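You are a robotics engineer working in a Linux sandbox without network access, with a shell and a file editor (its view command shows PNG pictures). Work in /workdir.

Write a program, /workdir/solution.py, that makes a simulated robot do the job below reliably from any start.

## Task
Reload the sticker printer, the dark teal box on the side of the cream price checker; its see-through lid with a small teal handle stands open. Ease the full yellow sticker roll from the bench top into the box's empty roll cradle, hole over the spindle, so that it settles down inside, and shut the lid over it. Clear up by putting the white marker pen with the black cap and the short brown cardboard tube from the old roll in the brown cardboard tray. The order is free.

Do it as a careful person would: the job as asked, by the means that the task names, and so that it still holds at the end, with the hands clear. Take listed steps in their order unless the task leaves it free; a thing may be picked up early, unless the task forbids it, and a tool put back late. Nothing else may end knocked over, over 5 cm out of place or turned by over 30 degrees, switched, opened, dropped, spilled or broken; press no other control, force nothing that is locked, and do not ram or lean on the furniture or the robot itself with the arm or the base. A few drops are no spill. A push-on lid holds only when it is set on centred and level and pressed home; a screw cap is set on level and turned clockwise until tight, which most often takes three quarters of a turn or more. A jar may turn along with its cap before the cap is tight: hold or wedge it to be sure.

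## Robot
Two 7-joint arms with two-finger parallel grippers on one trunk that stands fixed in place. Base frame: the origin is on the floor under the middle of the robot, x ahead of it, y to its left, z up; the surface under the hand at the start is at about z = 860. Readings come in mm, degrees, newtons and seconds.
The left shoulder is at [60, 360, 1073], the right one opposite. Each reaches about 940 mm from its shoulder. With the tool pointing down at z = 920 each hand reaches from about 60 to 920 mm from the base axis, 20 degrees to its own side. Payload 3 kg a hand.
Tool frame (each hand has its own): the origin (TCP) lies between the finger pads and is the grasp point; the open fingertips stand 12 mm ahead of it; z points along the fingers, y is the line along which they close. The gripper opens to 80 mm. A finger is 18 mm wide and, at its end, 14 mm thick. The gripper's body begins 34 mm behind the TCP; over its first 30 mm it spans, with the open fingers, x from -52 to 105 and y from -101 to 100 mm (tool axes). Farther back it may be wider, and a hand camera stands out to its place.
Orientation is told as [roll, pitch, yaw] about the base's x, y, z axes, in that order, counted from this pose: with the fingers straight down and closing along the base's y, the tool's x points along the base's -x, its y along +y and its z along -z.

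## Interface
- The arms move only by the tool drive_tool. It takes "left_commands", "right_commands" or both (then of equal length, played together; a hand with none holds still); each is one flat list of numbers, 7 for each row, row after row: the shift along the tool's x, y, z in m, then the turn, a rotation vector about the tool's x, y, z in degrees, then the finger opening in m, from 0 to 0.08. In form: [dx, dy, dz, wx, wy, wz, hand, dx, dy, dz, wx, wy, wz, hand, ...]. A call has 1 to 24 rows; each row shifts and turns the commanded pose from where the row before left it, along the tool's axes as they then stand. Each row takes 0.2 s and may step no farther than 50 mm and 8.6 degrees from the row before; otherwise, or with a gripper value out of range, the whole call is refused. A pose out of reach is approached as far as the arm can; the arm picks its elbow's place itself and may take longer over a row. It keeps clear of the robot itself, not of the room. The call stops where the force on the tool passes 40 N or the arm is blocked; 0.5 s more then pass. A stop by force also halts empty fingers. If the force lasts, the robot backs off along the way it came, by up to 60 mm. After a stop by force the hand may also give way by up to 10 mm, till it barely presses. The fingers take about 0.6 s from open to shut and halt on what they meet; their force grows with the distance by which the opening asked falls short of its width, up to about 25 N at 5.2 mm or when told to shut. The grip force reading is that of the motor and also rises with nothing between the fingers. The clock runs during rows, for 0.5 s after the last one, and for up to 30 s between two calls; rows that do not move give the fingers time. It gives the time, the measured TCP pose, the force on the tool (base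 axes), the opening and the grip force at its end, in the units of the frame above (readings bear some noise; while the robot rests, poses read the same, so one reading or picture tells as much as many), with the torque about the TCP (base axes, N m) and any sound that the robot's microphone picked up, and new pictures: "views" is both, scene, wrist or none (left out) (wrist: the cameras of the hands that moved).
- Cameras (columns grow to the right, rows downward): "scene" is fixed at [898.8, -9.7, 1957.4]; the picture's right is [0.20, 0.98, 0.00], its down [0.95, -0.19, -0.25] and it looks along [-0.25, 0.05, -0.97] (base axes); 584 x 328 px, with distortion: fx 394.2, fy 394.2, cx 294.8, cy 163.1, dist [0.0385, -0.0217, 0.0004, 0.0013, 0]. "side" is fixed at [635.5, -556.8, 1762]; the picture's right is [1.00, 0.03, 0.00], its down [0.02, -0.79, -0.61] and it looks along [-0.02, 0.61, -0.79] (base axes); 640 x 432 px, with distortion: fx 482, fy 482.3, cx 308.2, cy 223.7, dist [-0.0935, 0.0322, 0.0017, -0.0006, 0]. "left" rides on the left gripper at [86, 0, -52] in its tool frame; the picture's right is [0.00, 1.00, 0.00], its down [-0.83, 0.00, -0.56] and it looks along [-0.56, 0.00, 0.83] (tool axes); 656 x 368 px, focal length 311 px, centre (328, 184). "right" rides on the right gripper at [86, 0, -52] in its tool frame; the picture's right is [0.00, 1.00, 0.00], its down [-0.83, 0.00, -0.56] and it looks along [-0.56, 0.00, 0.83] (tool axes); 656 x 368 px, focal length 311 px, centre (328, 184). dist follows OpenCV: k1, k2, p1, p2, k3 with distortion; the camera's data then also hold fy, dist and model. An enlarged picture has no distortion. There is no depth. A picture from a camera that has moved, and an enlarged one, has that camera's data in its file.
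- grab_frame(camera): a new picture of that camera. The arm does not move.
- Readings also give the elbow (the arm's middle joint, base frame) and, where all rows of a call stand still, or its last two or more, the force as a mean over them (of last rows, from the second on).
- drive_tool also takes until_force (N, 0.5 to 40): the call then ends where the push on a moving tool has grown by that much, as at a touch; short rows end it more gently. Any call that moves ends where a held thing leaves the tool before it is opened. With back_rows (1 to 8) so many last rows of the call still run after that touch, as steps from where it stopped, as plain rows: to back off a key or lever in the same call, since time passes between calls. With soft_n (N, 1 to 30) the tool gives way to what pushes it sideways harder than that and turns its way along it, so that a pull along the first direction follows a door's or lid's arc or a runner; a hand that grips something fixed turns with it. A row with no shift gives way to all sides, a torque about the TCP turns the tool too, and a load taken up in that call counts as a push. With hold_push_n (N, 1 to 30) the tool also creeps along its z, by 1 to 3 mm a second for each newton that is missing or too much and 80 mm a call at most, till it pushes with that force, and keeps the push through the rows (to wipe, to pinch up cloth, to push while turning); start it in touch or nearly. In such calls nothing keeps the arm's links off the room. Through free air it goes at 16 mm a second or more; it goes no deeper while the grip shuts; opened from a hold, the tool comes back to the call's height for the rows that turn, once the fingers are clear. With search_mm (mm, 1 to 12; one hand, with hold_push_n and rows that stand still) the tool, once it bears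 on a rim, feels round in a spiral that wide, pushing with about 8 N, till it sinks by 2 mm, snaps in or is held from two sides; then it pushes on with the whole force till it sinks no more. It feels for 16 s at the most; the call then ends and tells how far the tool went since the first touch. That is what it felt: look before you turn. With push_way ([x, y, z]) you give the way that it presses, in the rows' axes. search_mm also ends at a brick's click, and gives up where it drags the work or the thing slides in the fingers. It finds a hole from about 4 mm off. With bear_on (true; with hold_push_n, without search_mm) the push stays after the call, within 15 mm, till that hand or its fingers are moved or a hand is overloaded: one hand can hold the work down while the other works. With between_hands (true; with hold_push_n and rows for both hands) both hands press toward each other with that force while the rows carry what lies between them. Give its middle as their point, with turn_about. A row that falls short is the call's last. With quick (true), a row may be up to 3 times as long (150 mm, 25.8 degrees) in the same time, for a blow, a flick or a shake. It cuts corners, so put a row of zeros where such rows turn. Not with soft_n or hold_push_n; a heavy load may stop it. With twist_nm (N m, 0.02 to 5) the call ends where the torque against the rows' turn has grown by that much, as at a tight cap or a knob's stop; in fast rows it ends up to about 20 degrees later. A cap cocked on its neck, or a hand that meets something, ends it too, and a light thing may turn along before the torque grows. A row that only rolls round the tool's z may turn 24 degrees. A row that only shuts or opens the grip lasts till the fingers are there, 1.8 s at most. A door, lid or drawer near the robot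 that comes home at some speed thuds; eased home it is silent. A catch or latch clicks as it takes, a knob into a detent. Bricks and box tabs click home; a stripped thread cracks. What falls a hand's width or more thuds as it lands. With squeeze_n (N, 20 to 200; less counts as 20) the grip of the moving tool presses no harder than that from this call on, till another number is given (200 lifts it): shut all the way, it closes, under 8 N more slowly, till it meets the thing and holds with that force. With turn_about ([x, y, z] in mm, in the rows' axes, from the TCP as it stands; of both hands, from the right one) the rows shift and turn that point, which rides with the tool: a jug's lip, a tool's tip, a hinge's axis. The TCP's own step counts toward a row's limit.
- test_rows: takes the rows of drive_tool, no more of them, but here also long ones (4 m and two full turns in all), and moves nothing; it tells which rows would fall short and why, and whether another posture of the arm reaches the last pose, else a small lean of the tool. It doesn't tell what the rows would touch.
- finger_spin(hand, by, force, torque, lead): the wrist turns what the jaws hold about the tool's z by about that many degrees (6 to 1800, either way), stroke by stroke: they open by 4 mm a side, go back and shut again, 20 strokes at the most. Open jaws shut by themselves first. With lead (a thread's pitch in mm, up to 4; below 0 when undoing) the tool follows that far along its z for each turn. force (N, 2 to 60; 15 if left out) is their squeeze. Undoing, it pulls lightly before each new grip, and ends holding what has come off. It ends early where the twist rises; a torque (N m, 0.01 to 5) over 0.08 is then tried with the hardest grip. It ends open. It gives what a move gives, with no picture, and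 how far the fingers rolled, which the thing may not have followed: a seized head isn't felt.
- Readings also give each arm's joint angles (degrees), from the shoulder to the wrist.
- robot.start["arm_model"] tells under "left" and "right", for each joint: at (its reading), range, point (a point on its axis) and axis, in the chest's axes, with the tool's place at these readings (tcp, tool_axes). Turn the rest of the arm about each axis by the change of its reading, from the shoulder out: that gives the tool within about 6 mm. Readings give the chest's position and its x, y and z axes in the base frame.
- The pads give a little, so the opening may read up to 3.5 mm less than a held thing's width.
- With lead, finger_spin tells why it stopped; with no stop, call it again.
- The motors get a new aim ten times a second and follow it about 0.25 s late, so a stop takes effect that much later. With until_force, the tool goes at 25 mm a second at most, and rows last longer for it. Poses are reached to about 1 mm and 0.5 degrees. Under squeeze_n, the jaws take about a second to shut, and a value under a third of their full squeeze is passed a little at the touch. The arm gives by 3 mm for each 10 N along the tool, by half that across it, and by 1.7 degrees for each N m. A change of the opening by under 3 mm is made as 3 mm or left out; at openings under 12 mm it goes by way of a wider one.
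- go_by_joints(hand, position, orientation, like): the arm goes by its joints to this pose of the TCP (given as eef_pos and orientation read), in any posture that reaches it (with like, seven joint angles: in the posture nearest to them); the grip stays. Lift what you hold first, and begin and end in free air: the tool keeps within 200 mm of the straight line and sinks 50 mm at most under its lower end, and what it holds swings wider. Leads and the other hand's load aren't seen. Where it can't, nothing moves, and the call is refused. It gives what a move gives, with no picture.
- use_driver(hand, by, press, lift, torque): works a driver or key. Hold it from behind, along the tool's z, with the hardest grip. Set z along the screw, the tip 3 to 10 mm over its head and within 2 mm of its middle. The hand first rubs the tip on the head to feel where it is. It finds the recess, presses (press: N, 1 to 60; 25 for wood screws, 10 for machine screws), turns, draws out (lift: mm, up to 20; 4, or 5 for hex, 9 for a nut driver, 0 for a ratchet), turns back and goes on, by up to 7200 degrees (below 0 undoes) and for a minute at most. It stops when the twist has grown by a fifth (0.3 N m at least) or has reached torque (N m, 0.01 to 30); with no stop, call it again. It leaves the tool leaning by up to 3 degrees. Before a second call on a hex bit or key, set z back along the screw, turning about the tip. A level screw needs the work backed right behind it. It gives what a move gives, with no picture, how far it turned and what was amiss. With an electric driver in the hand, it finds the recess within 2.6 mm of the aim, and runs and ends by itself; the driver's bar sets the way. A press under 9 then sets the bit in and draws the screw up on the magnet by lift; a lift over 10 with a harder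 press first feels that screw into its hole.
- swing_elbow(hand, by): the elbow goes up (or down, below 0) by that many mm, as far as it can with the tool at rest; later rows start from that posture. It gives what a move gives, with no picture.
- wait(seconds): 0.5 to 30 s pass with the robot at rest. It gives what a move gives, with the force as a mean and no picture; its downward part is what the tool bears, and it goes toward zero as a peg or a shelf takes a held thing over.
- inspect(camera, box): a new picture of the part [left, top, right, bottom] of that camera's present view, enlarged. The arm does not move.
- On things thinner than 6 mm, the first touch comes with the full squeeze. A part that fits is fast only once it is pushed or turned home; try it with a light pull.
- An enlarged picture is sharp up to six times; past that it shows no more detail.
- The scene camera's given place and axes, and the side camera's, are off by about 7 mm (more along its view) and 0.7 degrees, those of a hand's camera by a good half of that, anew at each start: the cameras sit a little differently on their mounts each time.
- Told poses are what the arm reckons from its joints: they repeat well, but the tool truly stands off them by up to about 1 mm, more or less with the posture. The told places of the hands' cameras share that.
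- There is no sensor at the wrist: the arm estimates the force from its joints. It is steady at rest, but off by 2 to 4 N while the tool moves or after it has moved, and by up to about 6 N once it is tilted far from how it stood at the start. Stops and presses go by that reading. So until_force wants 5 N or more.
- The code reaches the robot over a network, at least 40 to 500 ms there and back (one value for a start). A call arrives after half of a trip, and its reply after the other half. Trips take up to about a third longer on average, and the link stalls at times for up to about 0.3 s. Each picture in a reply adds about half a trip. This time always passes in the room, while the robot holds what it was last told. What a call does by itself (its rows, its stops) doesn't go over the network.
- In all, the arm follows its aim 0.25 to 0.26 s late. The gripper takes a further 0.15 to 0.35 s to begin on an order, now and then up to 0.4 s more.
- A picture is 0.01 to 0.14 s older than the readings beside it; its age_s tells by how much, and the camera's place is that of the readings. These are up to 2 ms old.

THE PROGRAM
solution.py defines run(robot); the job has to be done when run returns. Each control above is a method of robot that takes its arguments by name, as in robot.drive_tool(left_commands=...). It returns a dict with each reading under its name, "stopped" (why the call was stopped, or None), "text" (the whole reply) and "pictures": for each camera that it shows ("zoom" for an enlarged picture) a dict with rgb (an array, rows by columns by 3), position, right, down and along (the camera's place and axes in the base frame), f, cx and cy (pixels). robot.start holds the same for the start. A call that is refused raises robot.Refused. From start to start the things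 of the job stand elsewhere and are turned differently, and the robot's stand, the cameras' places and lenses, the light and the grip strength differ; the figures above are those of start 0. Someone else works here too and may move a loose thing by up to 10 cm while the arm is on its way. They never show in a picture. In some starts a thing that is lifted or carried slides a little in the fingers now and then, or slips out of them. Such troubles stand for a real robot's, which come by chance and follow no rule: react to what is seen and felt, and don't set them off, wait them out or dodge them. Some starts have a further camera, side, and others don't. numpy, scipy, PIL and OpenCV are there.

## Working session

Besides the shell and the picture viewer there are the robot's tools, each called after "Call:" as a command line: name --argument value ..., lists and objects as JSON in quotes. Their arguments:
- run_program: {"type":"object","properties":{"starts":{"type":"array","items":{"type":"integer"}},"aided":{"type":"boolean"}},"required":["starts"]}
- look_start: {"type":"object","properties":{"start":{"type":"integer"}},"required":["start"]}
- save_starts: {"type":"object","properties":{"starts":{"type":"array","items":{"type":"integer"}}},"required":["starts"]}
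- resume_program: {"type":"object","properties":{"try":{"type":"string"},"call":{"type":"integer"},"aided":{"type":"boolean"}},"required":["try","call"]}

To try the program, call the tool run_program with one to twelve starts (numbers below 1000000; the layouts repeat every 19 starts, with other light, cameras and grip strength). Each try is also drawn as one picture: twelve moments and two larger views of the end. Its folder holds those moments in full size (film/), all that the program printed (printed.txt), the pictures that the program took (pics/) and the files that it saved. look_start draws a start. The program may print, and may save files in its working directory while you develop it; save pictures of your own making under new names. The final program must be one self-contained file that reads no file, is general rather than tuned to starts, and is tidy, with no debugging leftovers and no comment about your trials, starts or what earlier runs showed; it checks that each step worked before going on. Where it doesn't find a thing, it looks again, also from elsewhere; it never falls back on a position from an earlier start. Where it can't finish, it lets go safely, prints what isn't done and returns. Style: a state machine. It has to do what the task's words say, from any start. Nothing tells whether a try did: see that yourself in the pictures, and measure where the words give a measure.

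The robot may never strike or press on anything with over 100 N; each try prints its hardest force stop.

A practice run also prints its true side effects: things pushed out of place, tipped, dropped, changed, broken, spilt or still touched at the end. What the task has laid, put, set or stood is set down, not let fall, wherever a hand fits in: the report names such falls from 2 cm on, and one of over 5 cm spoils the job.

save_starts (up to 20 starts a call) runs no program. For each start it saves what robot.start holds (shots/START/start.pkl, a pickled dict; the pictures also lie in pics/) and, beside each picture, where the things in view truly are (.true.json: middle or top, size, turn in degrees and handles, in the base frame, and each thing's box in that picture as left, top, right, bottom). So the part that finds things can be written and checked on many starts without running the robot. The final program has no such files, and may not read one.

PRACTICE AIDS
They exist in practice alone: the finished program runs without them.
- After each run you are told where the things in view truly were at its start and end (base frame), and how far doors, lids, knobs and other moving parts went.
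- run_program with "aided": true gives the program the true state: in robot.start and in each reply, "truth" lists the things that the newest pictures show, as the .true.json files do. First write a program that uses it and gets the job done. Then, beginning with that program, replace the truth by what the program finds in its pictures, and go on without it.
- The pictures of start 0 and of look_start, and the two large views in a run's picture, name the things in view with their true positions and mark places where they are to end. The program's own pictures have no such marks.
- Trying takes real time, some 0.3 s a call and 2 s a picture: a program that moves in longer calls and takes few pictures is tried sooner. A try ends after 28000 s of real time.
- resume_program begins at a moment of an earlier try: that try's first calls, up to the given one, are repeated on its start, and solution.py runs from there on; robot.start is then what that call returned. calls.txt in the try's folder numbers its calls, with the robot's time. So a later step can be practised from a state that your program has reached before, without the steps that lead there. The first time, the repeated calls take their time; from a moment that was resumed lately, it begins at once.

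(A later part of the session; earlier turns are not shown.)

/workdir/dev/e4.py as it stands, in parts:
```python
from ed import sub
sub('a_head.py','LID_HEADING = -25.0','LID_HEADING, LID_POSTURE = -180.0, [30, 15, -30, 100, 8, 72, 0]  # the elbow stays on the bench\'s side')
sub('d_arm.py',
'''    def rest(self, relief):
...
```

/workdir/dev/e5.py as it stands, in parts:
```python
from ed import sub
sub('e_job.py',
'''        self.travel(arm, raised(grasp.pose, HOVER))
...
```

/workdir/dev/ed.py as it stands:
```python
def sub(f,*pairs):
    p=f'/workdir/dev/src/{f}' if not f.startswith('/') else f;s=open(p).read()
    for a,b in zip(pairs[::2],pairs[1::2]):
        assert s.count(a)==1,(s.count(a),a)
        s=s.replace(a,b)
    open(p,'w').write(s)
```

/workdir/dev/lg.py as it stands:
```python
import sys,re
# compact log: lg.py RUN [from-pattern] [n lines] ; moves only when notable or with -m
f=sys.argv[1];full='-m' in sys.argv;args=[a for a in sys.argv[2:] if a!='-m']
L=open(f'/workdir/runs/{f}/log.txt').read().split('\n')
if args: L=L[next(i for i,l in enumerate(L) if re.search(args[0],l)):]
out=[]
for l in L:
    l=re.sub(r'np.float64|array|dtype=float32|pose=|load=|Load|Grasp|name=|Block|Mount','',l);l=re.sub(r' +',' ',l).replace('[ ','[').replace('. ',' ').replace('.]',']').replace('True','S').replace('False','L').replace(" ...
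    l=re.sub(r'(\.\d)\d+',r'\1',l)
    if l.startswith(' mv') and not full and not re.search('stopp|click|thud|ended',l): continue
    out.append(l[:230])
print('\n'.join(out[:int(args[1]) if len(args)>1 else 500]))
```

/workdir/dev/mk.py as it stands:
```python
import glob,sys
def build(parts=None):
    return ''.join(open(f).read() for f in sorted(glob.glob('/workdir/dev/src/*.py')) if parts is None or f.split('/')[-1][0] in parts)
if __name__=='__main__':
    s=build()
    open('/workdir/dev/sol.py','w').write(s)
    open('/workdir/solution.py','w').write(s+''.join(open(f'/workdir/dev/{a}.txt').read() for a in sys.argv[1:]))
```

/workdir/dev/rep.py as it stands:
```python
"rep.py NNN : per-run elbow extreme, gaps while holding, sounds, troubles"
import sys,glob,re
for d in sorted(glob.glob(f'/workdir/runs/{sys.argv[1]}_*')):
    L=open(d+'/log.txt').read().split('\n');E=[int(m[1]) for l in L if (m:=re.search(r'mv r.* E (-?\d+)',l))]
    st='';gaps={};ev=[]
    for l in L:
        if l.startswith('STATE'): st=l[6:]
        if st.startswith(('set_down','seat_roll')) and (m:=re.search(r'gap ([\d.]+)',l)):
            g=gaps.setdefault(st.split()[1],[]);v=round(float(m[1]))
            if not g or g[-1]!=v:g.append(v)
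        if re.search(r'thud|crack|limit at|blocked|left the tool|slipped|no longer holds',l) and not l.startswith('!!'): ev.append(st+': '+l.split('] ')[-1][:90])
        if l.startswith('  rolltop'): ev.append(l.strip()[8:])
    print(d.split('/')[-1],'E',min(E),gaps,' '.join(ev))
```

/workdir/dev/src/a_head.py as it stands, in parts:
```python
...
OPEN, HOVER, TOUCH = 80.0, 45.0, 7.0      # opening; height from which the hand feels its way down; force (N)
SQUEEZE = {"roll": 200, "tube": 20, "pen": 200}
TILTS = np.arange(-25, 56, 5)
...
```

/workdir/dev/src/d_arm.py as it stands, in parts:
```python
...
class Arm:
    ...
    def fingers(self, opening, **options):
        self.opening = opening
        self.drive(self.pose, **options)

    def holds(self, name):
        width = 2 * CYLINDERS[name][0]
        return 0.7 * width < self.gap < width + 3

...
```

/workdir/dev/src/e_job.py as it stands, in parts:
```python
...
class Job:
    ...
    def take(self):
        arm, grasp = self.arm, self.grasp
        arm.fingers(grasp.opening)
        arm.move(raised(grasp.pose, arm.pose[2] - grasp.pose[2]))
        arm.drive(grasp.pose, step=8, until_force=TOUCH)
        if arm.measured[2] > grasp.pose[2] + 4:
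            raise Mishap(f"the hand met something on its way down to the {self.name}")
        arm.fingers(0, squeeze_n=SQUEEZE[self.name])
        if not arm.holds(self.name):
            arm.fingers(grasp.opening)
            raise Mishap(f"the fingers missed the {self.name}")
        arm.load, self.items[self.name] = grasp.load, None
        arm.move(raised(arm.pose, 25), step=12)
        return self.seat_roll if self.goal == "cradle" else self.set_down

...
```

Call:
run_program --starts '[23,24,25,26,27,32,34,35]'

```text
start 23: the program ran to its end; ended at 142 s after 92 calls; force stops 0; side effects: none; picture: runs/011_start23/film.png
truly, at the start (base frame, mm): sticker roll middle [616.0, 147.0, 882.0], turned 6.0 degrees; sticker roll bay top [667.0, -224.0, 905.0], turned 180.0 degrees; sticker roll lid middle [667.0, -288.0, 1013.0], turned to 105.0 degrees (shut 0.0, open 105.0); marker pen middle [829.0, 302.0, 869.0], turned 9.0 degrees; cardboard delivery tray middle [900.0, 150.0, 887.0], turned 180.0 degrees; empty roll core middle [631.0, 253.0, 882.0], turned 13.0 degrees; print button middle [737.0, -217.0, 1011.0], slid to -0.0 (shut 0.0, open 3.0); battery pack middle [604.0, -220.0, 897.0], turned 180.0 degrees; green tea price tag middle [650.0, -542.0, 1105.0], turned 180.0 degrees; power button middle [793.0, -217.0, 1011.0], slid to -0.0 (shut 0.0, open 3.0); sponge middle [610.0, 10.0, 876.0]; green tea bottle middle [491.0, -606.0, 1203.0], turned -166.0 degrees; green tea bottle middle [555.0, -612.0, 1203.0], turned 165.0 degrees; green tea price tag middle [280.0, -542.0, 1105.0], turned 180.0 degrees; green tea price tag middle [260.0, -543.0, 1331.0], turned 180.0 degrees; green tea bottle middle [330.0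, -607.0, 1203.0], turned -164.0 degrees
truly, at the end (base frame, mm): sticker roll middle [667.0, -226.0, 927.0], turned -67.0 degrees; sticker roll bay top [667.0, -224.0, 905.0], turned 180.0 degrees; sticker roll lid middle [667.0, -217.0, 959.0], turned to -0.0 degrees (shut 0.0, open 105.0); marker pen middle [911.0, 171.0, 873.0], turned -1.0 degrees; cardboard delivery tray middle [900.0, 150.0, 887.0], turned 180.0 degrees; empty roll core middle [876.0, 125.0, 886.0], turned -8.0 degrees; print button middle [737.0, -217.0, 1011.0], slid to -0.0 (shut 0.0, open 3.0); power button middle [793.0, -217.0, 1011.0], slid to -0.0 (shut 0.0, open 3.0); battery pack middle [604.0, -220.0, 897.0], turned 180.0 degrees; green tea price tag middle [650.0, -542.0, 1105.0], turned 180.0 degrees; sponge middle [610.0, 10.0, 876.0]; green tea bottle middle [491.0, -606.0, 1203.0], turned -166.0 degrees; green tea bottle middle [555.0, -612.0, 1203.0], turned 165.0 degrees
truly, parts that move: sticker roll lid turns from 0 (shut) to 105 (open) degrees: 105 at the start, -0 to 105 on the way, -0 at the end; print button slides from 0 (shut) to 3 (open) mm: -0 at the start, -0 to -0 on the way, -0 at the end; power button slides from 0 (shut) to 3 (open) mm: -0 at the start, -0 to -0 on the way, -0 at the end; kitchen scale tare button slides from 0 (shut) to 2 (open) mm: -0 at the start, -0 to -0 on the way, -0 at the end; spares drawer slides from 0 (shut) to 330 (open) mm: 0 at the start, 0 to 0 on the way, 0 at the end; stationery drawer slides from 0 (shut) to 330 (open) mm: 0 at the start, 0 to 0 on the way, 0 at the end
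The job is done.

start 24: the program ran to its end; ended at 154 s after 93 calls; force stops 0; side effects: none; picture: runs/011_start24/film.png
truly, at the start (base frame, mm): sticker roll middle [641.0, 112.0, 882.0], turned -29.0 degrees; sticker roll bay top [667.0, -224.0, 905.0], turned 180.0 degrees; sticker roll lid middle [667.0, -288.0, 1013.0], turned to 105.0 degrees (shut 0.0, open 105.0); marker pen middle [890.0, 328.0, 869.0], turned 177.0 degrees; cardboard delivery tray middle [900.0, 150.0, 887.0], turned 180.0 degrees; empty roll core middle [728.0, 27.0, 882.0], turned -111.0 degrees; print button middle [737.0, -217.0, 1011.0], slid to -0.0 (shut 0.0, open 3.0); battery pack middle [604.0, -220.0, 897.0], turned 180.0 degrees; green tea price tag middle [650.0, -542.0, 1105.0], turned 180.0 degrees; green tea bottle middle [491.0, -606.0, 1203.0], turned -166.0 degrees; bottle cap middle [491.0, -606.0, 1272.0], turned -166.0 degrees; green tea bottle middle [555.0, -612.0, 1203.0], turned 165.0 degrees; power button middle [793.0, -217.0, 1011.0], slid to -0.0 (shut 0.0, open 3.0); green tea bottle middle [619.0, -609.0, 1203.0], turned -172.0 degrees; green tea bottle middle [330.0, -607.0, 1203.0], turned -164.0 degrees; green tea price tag middle [260.0, -543.0, 1331.0], turned 180.0 degrees
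truly, at the end (base frame, mm): sticker roll middle [668.0, -224.0, 927.0], turned -103.0 degrees; sticker roll bay top [667.0, -224.0, 905.0], turned 180.0 degrees; sticker roll lid middle [667.0, -217.0, 959.0], turned to -0.0 degrees (shut 0.0, open 105.0); marker pen middle [890.0, 175.0, 873.0], turned 179.0 degrees; cardboard delivery tray middle [900.0, 150.0, 887.0], turned 180.0 degrees; empty roll core middle [878.0, 125.0, 886.0], turned -108.0 degrees; print button middle [737.0, -217.0, 1011.0], slid to -0.0 (shut 0.0, open 3.0); power button middle [793.0, -217.0, 1011.0], slid to -0.0 (shut 0.0, open 3.0); battery pack middle [604.0, -220.0, 897.0], turned 180.0 degrees; green tea price tag middle [650.0, -542.0, 1105.0], turned 180.0 degrees; sponge middle [610.0, 10.0, 876.0]; green tea bottle middle [491.0, -606.0, 1203.0], turned -166.0 degrees; bottle cap middle [491.0, -606.0, 1272.0], turned -166.0 degrees; green tea bottle middle [555.0, -612.0, 1203.0], turned 165.0 degrees; green tea bottle middle [619.0, -609.0, 1203.0], turned -172.0 degrees
truly, parts that move: sticker roll lid turns from 0 (shut) to 105 (open) degrees: 105 at the start, -0 to 105 on the way, -0 at the end; print button slides from 0 (shut) to 3 (open) mm: -0 at the start, -0 to -0 on the way, -0 at the end; power button slides from 0 (shut) to 3 (open) mm: -0 at the start, -0 to -0 on the way, -0 at the end; kitchen scale tare button slides from 0 (shut) to 2 (open) mm: -0 at the start, -0 to -0 on the way, -0 at the end; spares drawer slides from 0 (shut) to 330 (open) mm: 0 at the start, 0 to 0 on the way, 0 at the end; stationery drawer slides from 0 (shut) to 330 (open) mm: 0 at the start, 0 to 0 on the way, 0 at the end
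The job is done.

start 25: the program ran to its end; ended at 184 s after 97 calls; force stops 0; side effects: none; picture: runs/011_start25/film.png
truly, at the start (base frame, mm): sticker roll middle [639.0, 179.0, 882.0], turned -10.0 degrees; sticker roll bay top [667.0, -224.0, 905.0], turned 180.0 degrees; sticker roll lid middle [667.0, -288.0, 1013.0], turned to 105.0 degrees (shut 0.0, open 105.0); marker pen middle [735.0, 228.0, 869.0], turned 110.0 degrees; cardboard delivery tray middle [900.0, 150.0, 887.0], turned 180.0 degrees; empty roll core middle [753.0, 41.0, 882.0], turned -136.0 degrees; print button middle [737.0, -217.0, 1011.0], slid to -0.0 (shut 0.0, open 3.0); power button middle [793.0, -217.0, 1011.0], slid to -0.0 (shut 0.0, open 3.0); battery pack middle [604.0, -220.0, 897.0], turned 180.0 degrees; green tea price tag middle [650.0, -542.0, 1105.0], turned 180.0 degrees; green tea bottle middle [619.0, -609.0, 1203.0], turned -172.0 degrees; green tea bottle middle [555.0, -612.0, 1203.0], turned 165.0 degrees; bottle cap middle [619.0, -609.0, 1272.0], turned -172.0 degrees; green tea bottle middle [491.0, -606.0, 1203.0], turned -166.0 degrees; bottle cap middle [555.0, -612.0, 1272.0], turned 165.0 degrees; green tea bottle middle [683.0, -606.0, 1203.0], turned 148.0 degrees
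truly, at the end (base frame, mm): sticker roll middle [666.0, -225.0, 927.0], turned -82.0 degrees; sticker roll bay top [667.0, -224.0, 905.0], turned 180.0 degrees; sticker roll lid middle [667.0, -217.0, 959.0], turned to 0.0 degrees (shut 0.0, open 105.0); marker pen middle [888.0, 173.0, 873.0], turned 0.0 degrees; cardboard delivery tray middle [900.0, 150.0, 887.0], turned 180.0 degrees; empty roll core middle [888.0, 125.0, 886.0], turned -144.0 degrees; print button middle [737.0, -217.0, 1011.0], slid to -0.0 (shut 0.0, open 3.0); power button middle [793.0, -217.0, 1011.0], slid to -0.0 (shut 0.0, open 3.0); battery pack middle [604.0, -220.0, 897.0], turned 180.0 degrees; green tea price tag middle [650.0, -542.0, 1105.0], turned 180.0 degrees; sponge middle [610.0, 10.0, 876.0]; green tea bottle middle [491.0, -606.0, 1203.0], turned -166.0 degrees; bottle cap middle [491.0, -606.0, 1272.0], turned -166.0 degrees; green tea bottle middle [555.0, -612.0, 1203.0], turned 165.0 degrees; bottle cap middle [555.0, -612.0, 1272.0], turned 165.0 degrees; green tea bottle middle [619.0, -609.0, 1203.0], turned -172.0 degrees
truly, parts that move: sticker roll lid turns from 0 (shut) to 105 (open) degrees: 105 at the start, 0 to 105 on the way, 0 at the end; print button slides from 0 (shut) to 3 (open) mm: -0 at the start, -0 to -0 on the way, -0 at the end; power button slides from 0 (shut) to 3 (open) mm: -0 at the start, -0 to -0 on the way, -0 at the end; kitchen scale tare button slides from 0 (shut) to 2 (open) mm: -0 at the start, -0 to -0 on the way, -0 at the end; spares drawer slides from 0 (shut) to 330 (open) mm: 0 at the start, 0 to 0 on the way, 0 at the end; stationery drawer slides from 0 (shut) to 330 (open) mm: 0 at the start, 0 to 0 on the way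, 0 at the end
The job is done.

start 26: the program ran to its end; ended at 149 s after 90 calls; force stops 0; side effects: none; picture: runs/011_start26/film.png
truly, at the start (base frame, mm): sticker roll middle [586.0, 146.0, 882.0], turned 10.0 degrees; sticker roll bay top [667.0, -224.0, 905.0], turned 180.0 degrees; sticker roll lid middle [667.0, -288.0, 1013.0], turned to 105.0 degrees (shut 0.0, open 105.0); marker pen middle [755.0, 277.0, 869.0], turned -6.0 degrees; cardboard delivery tray middle [900.0, 150.0, 887.0], turned 180.0 degrees; empty roll core middle [518.0, 217.0, 882.0], turned -150.0 degrees; print button middle [737.0, -217.0, 1011.0], slid to -0.0 (shut 0.0, open 3.0); battery pack middle [604.0, -220.0, 897.0], turned 180.0 degrees; power button middle [793.0, -217.0, 1011.0], slid to -0.0 (shut 0.0, open 3.0); green tea price tag middle [650.0, -542.0, 1105.0], turned 180.0 degrees; green tea bottle middle [491.0, -606.0, 1203.0], turned -166.0 degrees; bottle cap middle [491.0, -606.0, 1272.0], turned -166.0 degrees; green tea bottle middle [555.0, -612.0, 1203.0], turned 165.0 degrees; bottle cap middle [555.0, -612.0, 1272.0], turned 165.0 degrees; green tea bottle middle [619.0, -609.0, 1203.0], turned -172.0 degrees; green tea bottle middle [330.0, -607.0, 1203.0], turned -164.0 degrees
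truly, at the end (base frame, mm): sticker roll middle [668.0, -224.0, 927.0], turned -63.0 degrees; sticker roll lid middle [667.0, -217.0, 959.0], turned to -0.0 degrees (shut 0.0, open 105.0); marker pen middle [882.0, 172.0, 873.0], turned 0.0 degrees; cardboard delivery tray middle [900.0, 150.0, 887.0], turned 180.0 degrees; empty roll core middle [873.0, 124.0, 886.0], turned -165.0 degrees; print button middle [737.0, -217.0, 1011.0], slid to -0.0 (shut 0.0, open 3.0); power button middle [793.0, -217.0, 1011.0], slid to -0.0 (shut 0.0, open 3.0); battery pack middle [604.0, -220.0, 897.0], turned 180.0 degrees; green tea price tag middle [650.0, -542.0, 1105.0], turned 180.0 degrees; sponge middle [610.0, 10.0, 876.0]; green tea bottle middle [491.0, -606.0, 1203.0], turned -166.0 degrees; bottle cap middle [491.0, -606.0, 1272.0], turned -166.0 degrees; green tea bottle middle [555.0, -612.0, 1203.0], turned 165.0 degrees; bottle cap middle [555.0, -612.0, 1272.0], turned 165.0 degrees; green tea bottle middle [619.0, -609.0, 1203.0], turned -172.0 degrees; bottle cap middle [619.0, -609.0, 1272.0], turned -172.0 degrees
truly, parts that move: sticker roll lid turns from 0 (shut) to 105 (open) degrees: 105 at the start, -0 to 105 on the way, -0 at the end; print button slides from 0 (shut) to 3 (open) mm: -0 at the start, -0 to -0 on the way, -0 at the end; power button slides from 0 (shut) to 3 (open) mm: -0 at the start, -0 to -0 on the way, -0 at the end; kitchen scale tare button slides from 0 (shut) to 2 (open) mm: -0 at the start, -0 to -0 on the way, -0 at the end; spares drawer slides from 0 (shut) to 330 (open) mm: 0 at the start, 0 to 0 on the way, 0 at the end; stationery drawer slides from 0 (shut) to 330 (open) mm: 0 at the start, 0 to 0 on the way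, 0 at the end
The job is done.

start 27: the program ran to its end; ended at 165 s after 94 calls; force stops 0; side effects: none; picture: runs/011_start27/film.png
truly, at the start (base frame, mm): sticker roll middle [725.0, 86.0, 882.0], turned -43.0 degrees; sticker roll bay top [668.0, -224.0, 905.0], turned -180.0 degrees; sticker roll lid middle [667.0, -288.0, 1013.0], turned to 105.0 degrees (shut 0.0, open 105.0); marker pen middle [780.0, 241.0, 869.0], turned -97.0 degrees; cardboard delivery tray middle [946.0, 168.0, 887.0], turned -172.0 degrees; empty roll core middle [590.0, 120.0, 882.0], turned 89.0 degrees; bottle cap middle [491.0, -606.0, 1272.0], turned -166.0 degrees; green tea bottle middle [491.0, -606.0, 1203.0], turned -166.0 degrees; bottle cap middle [555.0, -612.0, 1272.0], turned 165.0 degrees; green tea price tag middle [650.0, -542.0, 1105.0], turned -180.0 degrees; green tea bottle middle [555.0, -612.0, 1203.0], turned 165.0 degrees; bottle cap middle [619.0, -609.0, 1272.0], turned -172.0 degrees; green tea bottle middle [619.0, -609.0, 1203.0], turned -172.0 degrees; print button middle [737.0, -217.0, 1011.0], slid to -0.0 (shut 0.0, open 3.0); green tea bottle middle [521.0, -608.0, 1425.0], turned -171.0 degrees; green tea price tag middle [260.0, -543.0, 1331.0], turned -180.0 degrees
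truly, at the end (base frame, mm): sticker roll middle [667.0, -225.0, 927.0], turned -106.0 degrees; sticker roll bay top [668.0, -224.0, 905.0], turned -180.0 degrees; sticker roll lid middle [667.0, -217.0, 959.0], turned to -0.0 degrees (shut 0.0, open 105.0); marker pen middle [935.0, 197.0, 873.0], turned 15.0 degrees; cardboard delivery tray middle [946.0, 168.0, 887.0], turned -172.0 degrees; empty roll core middle [877.0, 146.0, 886.0], turned 104.0 degrees; print button middle [737.0, -217.0, 1011.0], slid to -0.0 (shut 0.0, open 3.0); power button middle [793.0, -217.0, 1011.0], slid to -0.0 (shut 0.0, open 3.0); battery pack middle [605.0, -220.0, 897.0], turned -180.0 degrees; green tea price tag middle [650.0, -542.0, 1105.0], turned -180.0 degrees; sponge middle [610.0, 10.0, 876.0]; green tea bottle middle [491.0, -606.0, 1203.0], turned -166.0 degrees; bottle cap middle [491.0, -606.0, 1272.0], turned -166.0 degrees; green tea bottle middle [555.0, -612.0, 1203.0], turned 165.0 degrees; bottle cap middle [555.0, -612.0, 1272.0], turned 165.0 degrees; green tea bottle middle [619.0, -609.0, 1203.0], turned -172.0 degrees
truly, parts that move: sticker roll lid turns from 0 (shut) to 105 (open) degrees: 105 at the start, -0 to 105 on the way, -0 at the end; print button slides from 0 (shut) to 3 (open) mm: -0 at the start, -0 to -0 on the way, -0 at the end; power button slides from 0 (shut) to 3 (open) mm: -0 at the start, -0 to -0 on the way, -0 at the end; kitchen scale tare button slides from 0 (shut) to 2 (open) mm: -0 at the start, -0 to -0 on the way, -0 at the end; spares drawer slides from 0 (shut) to 330 (open) mm: 0 at the start, 0 to 0 on the way, 0 at the end; stationery drawer slides from 0 (shut) to 330 (open) mm: 0 at the start, 0 to 0 on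 the way, 0 at the end
The job is done.

start 32: the program ran to its end; ended at 190 s after 93 calls; force stops 0; side effects: roll core broken; picture: runs/011_start32/film.png
truly, at the start (base frame, mm): sticker roll middle [742.0, 131.0, 882.0], turned 160.0 degrees; sticker roll bay top [668.0, -224.0, 905.0], turned -180.0 degrees; sticker roll lid middle [667.0, -288.0, 1013.0], turned to 105.0 degrees (shut 0.0, open 105.0); marker pen middle [822.0, 289.0, 869.0], turned -27.0 degrees; cardboard delivery tray middle [900.0, 150.0, 887.0], turned -180.0 degrees; empty roll core middle [556.0, 128.0, 882.0], turned 96.0 degrees; green tea price tag middle [650.0, -542.0, 1105.0], turned -180.0 degrees; green tea bottle middle [555.0, -612.0, 1203.0], turned 165.0 degrees; green tea bottle middle [619.0, -609.0, 1203.0], turned -172.0 degrees; green tea bottle middle [491.0, -606.0, 1203.0], turned -166.0 degrees; bottle cap middle [555.0, -612.0, 1272.0], turned 165.0 degrees; print button middle [737.0, -217.0, 1011.0], slid to -0.0 (shut 0.0, open 3.0); bottle cap middle [619.0, -609.0, 1272.0], turned -172.0 degrees; bottle cap middle [491.0, -606.0, 1272.0], turned -166.0 degrees; green tea bottle middle [683.0, -606.0, 1203.0], turned 148.0 degrees; bottle cap middle [683.0, -606.0, 1272.0], turned 148.0 degrees
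truly, at the end (base frame, mm): sticker roll middle [666.0, -224.0, 927.0], turned 97.0 degrees; sticker roll bay top [668.0, -224.0, 905.0], turned -180.0 degrees; sticker roll lid middle [667.0, -217.0, 959.0], turned to 0.0 degrees (shut 0.0, open 105.0); marker pen middle [902.0, 176.0, 873.0], turned 1.0 degrees; cardboard delivery tray middle [900.0, 150.0, 887.0], turned 180.0 degrees; empty roll core middle [877.0, 127.0, 886.0], turned 85.0 degrees; print button middle [737.0, -217.0, 1011.0], slid to -0.0 (shut 0.0, open 3.0); power button middle [793.0, -217.0, 1011.0], slid to -0.0 (shut 0.0, open 3.0); battery pack middle [605.0, -220.0, 897.0], turned -180.0 degrees; green tea price tag middle [650.0, -542.0, 1105.0], turned -180.0 degrees; sponge middle [610.0, 10.0, 876.0]; green tea bottle middle [491.0, -606.0, 1203.0], turned -166.0 degrees; bottle cap middle [491.0, -606.0, 1272.0], turned -166.0 degrees; green tea bottle middle [555.0, -612.0, 1203.0], turned 165.0 degrees; bottle cap middle [555.0, -612.0, 1272.0], turned 165.0 degrees; green tea bottle middle [619.0, -609.0, 1203.0], turned -172.0 degrees
truly, parts that move: sticker roll lid turns from 0 (shut) to 105 (open) degrees: 105 at the start, 0 to 105 on the way, 0 at the end; print button slides from 0 (shut) to 3 (open) mm: -0 at the start, -0 to -0 on the way, -0 at the end; power button slides from 0 (shut) to 3 (open) mm: -0 at the start, -0 to -0 on the way, -0 at the end; kitchen scale tare button slides from 0 (shut) to 2 (open) mm: -0 at the start, -0 to -0 on the way, -0 at the end; spares drawer slides from 0 (shut) to 330 (open) mm: 0 at the start, 0 to 0 on the way, 0 at the end; stationery drawer slides from 0 (shut) to 330 (open) mm: 0 at the start, 0 to 0 on the way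, 0 at the end
The job is done.

start 34: the program ran to its end; ended at 185 s after 101 calls; force stops 0; side effects: none; picture: runs/011_start34/film.png
truly, at the start (base frame, mm): sticker roll middle [741.0, 141.0, 882.0], turned -158.0 degrees; sticker roll bay top [667.0, -224.0, 905.0], turned 180.0 degrees; sticker roll lid middle [667.0, -288.0, 1013.0], turned to 105.0 degrees (shut 0.0, open 105.0); marker pen middle [815.0, 294.0, 869.0], turned -48.0 degrees; cardboard delivery tray middle [900.0, 150.0, 887.0], turned 180.0 degrees; empty roll core middle [549.0, 220.0, 882.0], turned -165.0 degrees; print button middle [737.0, -217.0, 1011.0], slid to -0.0 (shut 0.0, open 3.0); power button middle [793.0, -217.0, 1011.0], slid to -0.0 (shut 0.0, open 3.0); sponge middle [610.0, 10.0, 876.0]; green tea price tag middle [650.0, -542.0, 1105.0], turned 180.0 degrees; battery pack middle [604.0, -220.0, 897.0], turned 180.0 degrees; bottle cap middle [491.0, -606.0, 1272.0], turned -166.0 degrees; bottle cap middle [555.0, -612.0, 1272.0], turned 165.0 degrees; green tea bottle middle [491.0, -606.0, 1203.0], turned -166.0 degrees; green tea bottle middle [555.0, -612.0, 1203.0], turned 165.0 degrees; bottle cap middle [619.0, -609.0, 1272.0], turned -172.0 degrees
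truly, at the end (base frame, mm): sticker roll middle [667.0, -225.0, 927.0], turned 138.0 degrees; sticker roll bay top [667.0, -224.0, 905.0], turned 180.0 degrees; sticker roll lid middle [667.0, -217.0, 959.0], turned to -0.0 degrees (shut 0.0, open 105.0); marker pen middle [889.0, 176.0, 872.0], turned -179.0 degrees; cardboard delivery tray middle [900.0, 150.0, 887.0], turned 180.0 degrees; empty roll core middle [878.0, 125.0, 886.0], turned -174.0 degrees; print button middle [737.0, -217.0, 1011.0], slid to -0.0 (shut 0.0, open 3.0); power button middle [793.0, -217.0, 1011.0], slid to -0.0 (shut 0.0, open 3.0); battery pack middle [604.0, -220.0, 897.0], turned 180.0 degrees; green tea price tag middle [650.0, -542.0, 1105.0], turned 180.0 degrees; sponge middle [610.0, 10.0, 876.0]; green tea bottle middle [491.0, -606.0, 1203.0], turned -166.0 degrees; bottle cap middle [491.0, -606.0, 1272.0], turned -166.0 degrees; green tea bottle middle [555.0, -612.0, 1203.0], turned 165.0 degrees; bottle cap middle [555.0, -612.0, 1272.0], turned 165.0 degrees; green tea bottle middle [619.0, -609.0, 1203.0], turned -172.0 degrees
truly, parts that move: sticker roll lid turns from 0 (shut) to 105 (open) degrees: 105 at the start, -0 to 105 on the way, -0 at the end; print button slides from 0 (shut) to 3 (open) mm: -0 at the start, -0 to -0 on the way, -0 at the end; power button slides from 0 (shut) to 3 (open) mm: -0 at the start, -0 to -0 on the way, -0 at the end; kitchen scale tare button slides from 0 (shut) to 2 (open) mm: -0 at the start, -0 to -0 on the way, -0 at the end; spares drawer slides from 0 (shut) to 330 (open) mm: 0 at the start, 0 to 0 on the way, 0 at the end; stationery drawer slides from 0 (shut) to 330 (open) mm: 0 at the start, 0 to 0 on the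 way, 0 at the end
approach: the pen is no longer where it was
The job is done.

start 35: the program ran to its end; ended at 171 s after 92 calls; force stops 0; side effects: none; picture: runs/011_start35/film.png
truly, at the start (base frame, mm): sticker roll middle [575.0, 86.0, 882.0], turned -74.0 degrees; sticker roll bay top [667.0, -274.0, 905.0], turned 180.0 degrees; sticker roll lid middle [667.0, -338.0, 1013.0], turned to 105.0 degrees (shut 0.0, open 105.0); marker pen middle [863.0, 211.0, 869.0], turned -12.0 degrees; cardboard delivery tray middle [900.0, 100.0, 887.0], turned 180.0 degrees; empty roll core middle [551.0, 171.0, 882.0], turned 117.0 degrees; print button middle [737.0, -267.0, 1011.0], slid to -0.0 (shut 0.0, open 3.0); battery pack middle [604.0, -270.0, 897.0], turned 180.0 degrees; power button middle [793.0, -267.0, 1011.0], slid to -0.0 (shut 0.0, open 3.0); green tea price tag middle [650.0, -592.0, 1105.0], turned 180.0 degrees; sponge middle [610.0, -40.0, 876.0]; green tea bottle middle [491.0, -656.0, 1203.0], turned -166.0 degrees; green tea bottle middle [555.0, -662.0, 1203.0], turned 165.0 degrees; bottle cap middle [491.0, -656.0, 1272.0], turned -166.0 degrees; green tea bottle middle [619.0, -659.0, 1203.0], turned -172.0 degrees; bottle cap middle [555.0, -662.0, 1272.0], turned 165.0 degrees
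truly, at the end (base frame, mm): sticker roll middle [667.0, -274.0, 927.0], turned -147.0 degrees; sticker roll bay top [667.0, -274.0, 905.0], turned 180.0 degrees; sticker roll lid middle [667.0, -267.0, 959.0], turned to 0.0 degrees (shut 0.0, open 105.0); marker pen middle [887.0, 125.0, 873.0], turned 2.0 degrees; cardboard delivery tray middle [900.0, 100.0, 887.0], turned 180.0 degrees; empty roll core middle [878.0, 74.0, 886.0], turned 105.0 degrees; print button middle [737.0, -267.0, 1011.0], slid to -0.0 (shut 0.0, open 3.0); power button middle [793.0, -267.0, 1011.0], slid to -0.0 (shut 0.0, open 3.0); battery pack middle [604.0, -270.0, 897.0], turned 180.0 degrees; sponge middle [610.0, -40.0, 876.0]; green tea price tag middle [650.0, -592.0, 1105.0], turned 180.0 degrees
truly, parts that move: sticker roll lid turns from 0 (shut) to 105 (open) degrees: 105 at the start, 0 to 105 on the way, 0 at the end; print button slides from 0 (shut) to 3 (open) mm: -0 at the start, -0 to -0 on the way, -0 at the end; power button slides from 0 (shut) to 3 (open) mm: -0 at the start, -0 to -0 on the way, -0 at the end; spares drawer slides from 0 (shut) to 330 (open) mm: 0 at the start, 0 to 0 on the way, 0 at the end; kitchen scale tare button slides from 0 (shut) to 2 (open) mm: -0 at the start, -0 to -0 on the way, -0 at the end; stationery drawer slides from 0 (shut) to 330 (open) mm: 0 at the start, 0 to 0 on the way, 0 at the end
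The job is done.
```

```bash
cd /workdir/dev; python3 rep.py 011 | cut -c1-150; python3 lg.py 011_start32 "STATE take tube" 14 -m | cut -c1-170; grep -n -i -B1 -A1 squeeze ../runs/011_start32/calls.txt | cut -c1-260 | head -12; cat ../runs/011_start32/printed.txt | cut -c1-300 | tail -5
```

```text
011_start23 E -383 {'pen': [16, 28], 'tube': [26, 37], 'roll': [51, 62]} [ 620.9 -199.1 1021.2] [ 665.7 -226.8  953.9]
011_start24 E -361 {'pen': [16, 28], 'tube': [26, 37], 'roll': [50, 61]} [ 622.6 -189.8 1022.8] [ 668.8 -223.1  953.3]
011_start25 E -383 {'pen': [19, 28], 'tube': [26, 37], 'roll': [51, 62]} [ 619.8 -194.9 1021.9] [ 663.6 -224.3  951.8]
011_start26 E -360 {'pen': [16, 28], 'tube': [25, 37], 'roll': [51, 62]} [ 622.7 -191.6 1022.8] [ 668.2 -222.7  952.2]
011_start27 E -406 {'pen': [16, 28], 'tube': [26, 36], 'roll': [50, 62]} [ 618.7 -194.5 1020. ] [ 665.7 -223.6  954.3]
011_start32 E -385 {'pen': [16, 28], 'tube': [23, 37], 'roll': [51, 62]} take tube:  crack [ 618.1 -198.6 1019.3] [ 664.  -225.3  950.8]
011_start34 E -378 {'pen': [16, 28], 'tube': [26, 37], 'roll': [51, 62]} [ 621.2 -192.4 1023.3] [ 666.4 -224.   953.5]
011_start35 E -360 {'tube': [24, 38], 'roll': [51, 62], 'pen': [16, 28]} [ 623.6 -245.1 1022.4] [ 668.1 -273.7  952.5]
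STATE take tube
 mv l t 89.5 [555.8 129.3 942 -20 0 25 ] err [0.1 -0.3 0.1 0.1 0.3 0.2] gap 49.5 F [-0.2, -2.5, -1.4] E 325 J [5, 6, 17, 143, -23, 7, -156] 
 mv l t 90.6 [554.7 128.9 942 -20 0 25 ] err [-0 -0.4 0.1 0.1 0.3 0.2] gap 49.5 F [0.0, -2.2, -1.3] E 325 J [5, 6, 17, 143, -23, 7, -156] 
 mv l t 93.4 [554.7 128.9 897 -20 0 25 ] err [-0.3 -0.9 0.1 0 0.3 0.2] gap 49.5 F [-1.1, -1.5, -2.5] E 317 J [14, 13, 6, 141, -41, 2, -141] 
 mv l t 95.4 [554.7 128.9 897 -20 0 25 ] err [-0.4 -0.7 0 0.1 0.3 0.2] gap 23.2 F [-1.1, -1.3, -2.6] E 317 J [14, 13, 6, 141, -40, 2, -141] crack
 mv l t 97.0 [554.7 128.9 922 -20 0 25 ] err [-0.1 -0.4 -0.3 0.1 0.3 0.2] gap 23.2 F [1.2, -1.0, -3.8] E 324 J [7, 9, 13, 142, -32, 5, -149] 
STATE set_down tube
 mv l t 100.9 [876.8 128.3 945 -30 0 25 ] err [-0.7 1 0.8 0.1 0 0.3] gap 23.2 F [-0.3, -0.8, -1.2] E 324 J [1, 56, 23, 63, -17, 40, -189] 
 pic 12 l [876.1 129.3 945.8 -29.9 0 25.3]
 know {roll: ([740.7, 130.8, 882.0], 0, S), tube: None, pen: ([903.0, 179.7, 872.0], 1, L)} tray (([901.1, 151.9]), -0.8) sp [611.6 9 ]
 mv l t 104.3 [876.8 128.3 900 -30 0 25 ] err [-0.5 0.7 0.9 0.2 0.1 0.2] gap 23.2 F [-0.7, 0.8, -0.1] E 322 J [1, 60, 22, 63, -18, 36, -189] 
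 mv l t 105.7 [876.8 128.3 900 -30 0 25 ] err [-0.7 0.7 0.5 0.2 0.1 0.2] gap 37.2 F [-0.7, 1.0, -1.6] E 322 J [1, 60, 22, 63, -18, 36, -189] 
 mv l t 107.4 [876.8 128.3 960 -30 0 25 ] err [-0.6 0.9 0 0.2 0.1 0.2] gap 37.2 F [2.0, -1.2, -4.2] E 324 J [0, 55, 24, 63, -17, 41, -189] 
STATE check_tray tube
The job is done.
```

```bash
cd /workdir; grep -n -E "^ *(3[6-9]|4[0-6])\b" runs/011_start32/calls.txt | cut -c1-110; cat > solution.py <<'E'
def run(robot):
    def g(w,**o):
        r=robot.drive_tool(left_commands=[0,0,0,0,0,0,w/1000],**o)
        return r
    print('start',robot.start['left_finger_gap'],robot.start['left_gripper_force'])
    for w in (28,27.5,27,26.5,26,25.5,25,24.5,24,23.5,23,22,20):
        a=g(33,squeeze_n=20)
        r=g(w);r2=robot.wait(seconds=0.5)
        print(w,a['left_finger_gap'],a['left_gripper_force'],'|',r['left_finger_gap'],r['left_gripper_force'],r.get('heard'),'|',r2['left_finger_gap'],r2['left_gripper_force'],r2.get('heard'))
E
```

```text
36:36 77.3 s drive_tool
37:37 79.5 s drive_tool
38:38 79.9 s grab_frame
39:39 84.3 s drive_tool
40:40 84.8 s grab_frame
41:41 85.8 s test_rows
42:42 87.2 s drive_tool
43:43 87.6 s grab_frame
44:44 89.5 s drive_tool
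45:45 90.6 s drive_tool
46:46 93.4 s drive_tool
```

Call:
resume_program --try "011_start32" --call 46

```text
start 32: the program ran to its end; ended at 153 s after 39 calls; force stops 0; side effects: roll core is still touched; picture: runs/012_start32/film.png
truly, at the start (base frame, mm): sticker roll middle [742.0, 131.0, 882.0], turned 160.0 degrees; sticker roll bay top [668.0, -224.0, 905.0], turned -180.0 degrees; sticker roll lid middle [667.0, -288.0, 1013.0], turned to 105.0 degrees (shut 0.0, open 105.0); marker pen middle [822.0, 289.0, 869.0], turned -27.0 degrees; cardboard delivery tray middle [900.0, 150.0, 887.0], turned -180.0 degrees; empty roll core middle [556.0, 128.0, 882.0], turned 96.0 degrees; green tea price tag middle [650.0, -542.0, 1105.0], turned -180.0 degrees; green tea bottle middle [555.0, -612.0, 1203.0], turned 165.0 degrees; green tea bottle middle [619.0, -609.0, 1203.0], turned -172.0 degrees; green tea bottle middle [491.0, -606.0, 1203.0], turned -166.0 degrees; bottle cap middle [555.0, -612.0, 1272.0], turned 165.0 degrees; print button middle [737.0, -217.0, 1011.0], slid to -0.0 (shut 0.0, open 3.0); bottle cap middle [619.0, -609.0, 1272.0], turned -172.0 degrees; bottle cap middle [491.0, -606.0, 1272.0], turned -166.0 degrees; green tea bottle middle [683.0, -606.0, 1203.0], turned 148.0 degrees; bottle cap middle [683.0, -606.0, 1272.0], turned 148.0 degrees
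truly, at the end (base frame, mm): sticker roll middle [742.0, 131.0, 882.0], turned 160.0 degrees; sticker roll bay top [668.0, -224.0, 905.0], turned -180.0 degrees; sticker roll lid middle [667.0, -288.0, 1013.0], turned to 105.0 degrees (shut 0.0, open 105.0); marker pen middle [902.0, 176.0, 873.0], turned 1.0 degrees; cardboard delivery tray middle [900.0, 150.0, 887.0], turned 180.0 degrees; empty roll core middle [556.0, 127.0, 882.0], turned 93.0 degrees; sponge middle [610.0, 10.0, 876.0]; spares drawer middle [757.0, 218.0, 734.0], slid to 0.0 (shut 0.0, open 330.0); print button middle [737.0, -217.0, 1011.0], slid to -0.0 (shut 0.0, open 3.0); power button middle [793.0, -217.0, 1011.0], slid to -0.0 (shut 0.0, open 3.0); battery pack middle [605.0, -220.0, 897.0], turned -180.0 degrees; delivery card middle [900.0, 20.0, 860.0], turned -174.0 degrees; green tea price tag middle [650.0, -542.0, 1105.0], turned -180.0 degrees; kitchen scale tare button middle [895.0, -104.0, 879.0], slid to -0.0 (shut 0.0, open 2.0); green tea bottle middle [491.0, -606.0, 1203.0], turned -166.0 degrees; bottle cap middle [491.0, -606.0, 1272.0], turned -166.0 degrees
truly, parts that move: sticker roll lid turns from 0 (shut) to 105 (open) degrees: 105 at the start, 105 to 105 on the way, 105 at the end; print button slides from 0 (shut) to 3 (open) mm: -0 at the start, -0 to -0 on the way, -0 at the end; power button slides from 0 (shut) to 3 (open) mm: -0 at the start, -0 to -0 on the way, -0 at the end; kitchen scale tare button slides from 0 (shut) to 2 (open) mm: -0 at the start, -0 to -0 on the way, -0 at the end; spares drawer slides from 0 (shut) to 330 (open) mm: 0 at the start, 0 to 0 on the way, 0 at the end; stationery drawer slides from 0 (shut) to 330 (open)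 mm: 0 at the start, 0 to 0 on the way, 0 at the end
start 49.5 0.1
28 32.5 0.0 | 27.5 0.0 None | 27.5 0.1 None
27.5 32.5 0.1 | 27.5 0.1 None | 27.5 0.1 None
27 32.5 0.1 | 27.0 0.8 None | 27.0 0.9 None
26.5 33.0 0.0 | 25.8 18.2 None | 25.0 16.7 None
26 33.0 0.0 | 26.0 0.0 None | 26.0 0.1 None
25.5 33.0 0.1 | 26.0 0.1 None | 26.0 0.2 None
25 33.0 0.1 | 25.5 1.8 None | 25.5 1.5 None
24.5 32.5 0.0 | 25.5 4.3 None | 25.5 4.6 None
24 32.5 0.0 | 25.2 5.5 None | 25.2 5.7 None
23.5 33.2 0.0 | 25.2 5.9 None | 25.2 5.8 None
23 33.2 0.0 | 25.2 7.8 None | 25.2 7.6 None
22 33.2 0.1 | 25.0 11.4 None | 25.0 11.7 None
20 33.0 0.0 | 24.8 17.3 None | 24.8 16.9 None
```

```bash
cd /workdir; cat > solution.py <<'E'
def run(robot):
    def g(w,**o):
        r=robot.drive_tool(left_commands=[0,0,0,0,0,0,w/1000],**o)
        return r
    def p(t,r):print(t,r['left_finger_gap'],r['left_gripper_force'],r.get('heard') or '',end=' | ')
    for w in (24,24,26.5,26,25,23,21,19,17,14,10):
        g(45,squeeze_n=20);p(w,g(w));p('',robot.wait(seconds=1));print()
E
```

```text
(no output)
```

Call:
resume_program --try "011_start32" --call 46

```text
start 32: the program ran to its end; ended at 150 s after 33 calls; force stops 0; side effects: roll core broken; roll core is still touched; picture: runs/013_start32/film.png
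truly, at the start (base frame, mm): sticker roll middle [742.0, 131.0, 882.0], turned 160.0 degrees; sticker roll bay top [668.0, -224.0, 905.0], turned -180.0 degrees; sticker roll lid middle [667.0, -288.0, 1013.0], turned to 105.0 degrees (shut 0.0, open 105.0); marker pen middle [822.0, 289.0, 869.0], turned -27.0 degrees; cardboard delivery tray middle [900.0, 150.0, 887.0], turned -180.0 degrees; empty roll core middle [556.0, 128.0, 882.0], turned 96.0 degrees; green tea price tag middle [650.0, -542.0, 1105.0], turned -180.0 degrees; green tea bottle middle [555.0, -612.0, 1203.0], turned 165.0 degrees; green tea bottle middle [619.0, -609.0, 1203.0], turned -172.0 degrees; green tea bottle middle [491.0, -606.0, 1203.0], turned -166.0 degrees; bottle cap middle [555.0, -612.0, 1272.0], turned 165.0 degrees; print button middle [737.0, -217.0, 1011.0], slid to -0.0 (shut 0.0, open 3.0); bottle cap middle [619.0, -609.0, 1272.0], turned -172.0 degrees; bottle cap middle [491.0, -606.0, 1272.0], turned -166.0 degrees; green tea bottle middle [683.0, -606.0, 1203.0], turned 148.0 degrees; bottle cap middle [683.0, -606.0, 1272.0], turned 148.0 degrees
truly, at the end (base frame, mm): sticker roll middle [742.0, 131.0, 882.0], turned 160.0 degrees; sticker roll bay top [668.0, -224.0, 905.0], turned -180.0 degrees; sticker roll lid middle [667.0, -288.0, 1013.0], turned to 105.0 degrees (shut 0.0, open 105.0); marker pen middle [902.0, 176.0, 873.0], turned 1.0 degrees; cardboard delivery tray middle [900.0, 150.0, 887.0], turned 180.0 degrees; empty roll core middle [556.0, 128.0, 883.0], turned 86.0 degrees; sponge middle [610.0, 10.0, 876.0]; spares drawer middle [757.0, 218.0, 734.0], slid to 0.0 (shut 0.0, open 330.0); print button middle [737.0, -217.0, 1011.0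], slid to -0.0 (shut 0.0, open 3.0); power button middle [793.0, -217.0, 1011.0], slid to -0.0 (shut 0.0, open 3.0); battery pack middle [605.0, -220.0, 897.0], turned -180.0 degrees; delivery card middle [900.0, 20.0, 860.0], turned -174.0 degrees; green tea price tag middle [650.0, -542.0, 1105.0], turned -180.0 degrees; kitchen scale tare button middle [895.0, -104.0, 879.0], slid to -0.0 (shut 0.0, open 2.0); green tea bottle middle [491.0, -606.0, 1203.0], turned -166.0 degrees; bottle cap middle [491.0, -606.0, 1272.0], turned -166.0 degrees
truly, parts that move: sticker roll lid turns from 0 (shut) to 105 (open) degrees: 105 at the start, 105 to 105 on the way, 105 at the end; print button slides from 0 (shut) to 3 (open) mm: -0 at the start, -0 to -0 on the way, -0 at the end; spares drawer slides from 0 (shut) to 330 (open) mm: 0 at the start, 0 to 0 on the way, 0 at the end; power button slides from 0 (shut) to 3 (open) mm: -0 at the start, -0 to -0 on the way, -0 at the end; kitchen scale tare button slides from 0 (shut) to 2 (open) mm: -0 at the start, -0 to -0 on the way, -0 at the end
24 26.5 7.6  |  26.2 7.9  | 
24 26.5 8.0  |  26.5 7.1  | 
26.5 26.8 1.2  |  26.8 1.3  | 
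26 26.8 2.0  |  26.8 2.0  | 
25 26.5 3.7  |  26.5 4.1  | 
23 26.2 10.1  |  26.2 9.2  | 
21 25.5 16.5  |  25.5 12.2  | 
19 25.0 19.1  |  24.2 18.2  | 
17 23.5 18.6  |  23.5 18.3  | 
14 23.5 18.0  |  23.5 17.7  | 
10 23.0 20.3 crack |  22.8 20.2  |
```

```bash
cd /workdir/dev; cat > e6.py <<'E'
from ed import sub
sub('a_head.py','SQUEEZE = {"roll": 200, "tube": 20, "pen": 200}','GRIP = {"roll": (0, 200), "tube": (23, 20), "pen": (0, 200)}  # opening asked, most squeeze: the tube is frail')
sub('e_job.py','''        arm.fingers(0, squeeze_n=SQUEEZE[self.name])
''','''        opening, squeeze = GRIP[self.name]
        arm.fingers(opening, squeeze_n=squeeze)
''')
sub('d_arm.py','return 0.7 * width < self.gap < width + 3','return max(0.7 * width, GRIP[name][0] + 1.3) < self.gap < width + 3')
sub('/workdir/dev/dbg.txt',"'gap',self.gap,","'gap',self.gap,'G',reply[self.name+'_gripper_force'],")
E
python3 e6.py; python3 mk.py dbg; for s in 27 23; do python3 lg.py 011_start$s -m | grep -E "mv r|STATE" | grep -B3 -A1 -E "E -(3[7-9]|4)" | sed -e 's/err \[[^]]*\]//; s/gap [0-9.]*//; s/F \[[^]]*\]//' | cut -c1-110; echo; done
```

```text
 mv r t 127.9 [641.1 -206.5 1072 -32.7 0 45 ]    E -301 J [103, 6, -84, 126, -55, 36, -86] 
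STATE choose roll
STATE shut_lid roll
 mv r t 129.7 [641.1 -206.5 1094.1 -32.7 0 45 ]    E -372 J [108, -9, -84, 124, -67, 49, -82] 
 mv r t 131.5 [641.1 -206.5 1150 -32.7 0 45 ]    E -406 J [100, -16, -72, 120, -67, 58, -86] 
 mv r t 134.3 [665 -349.7 1150 -179.7 0 0 ]    E -335 J [33, 9, -35, 97, 6, 75, -3] 

STATE choose roll
STATE shut_lid roll
 mv r t 109.2 [640.9 -209 1094.1 -32.7 0 45 ]    E -342 J [87, -2, -66, 125, -60, 43, -85] 
 mv r t 110.2 [640.9 -209 1150 -32.7 0 45 ]    E -383 J [90, -10, -64, 121, -62, 53, -89] 
 mv r t 113.0 [664.9 -352.2 1150 -179.7 0 0 ]    E -333 J [35, 10, -37, 97, 6, 75, -3] 
```

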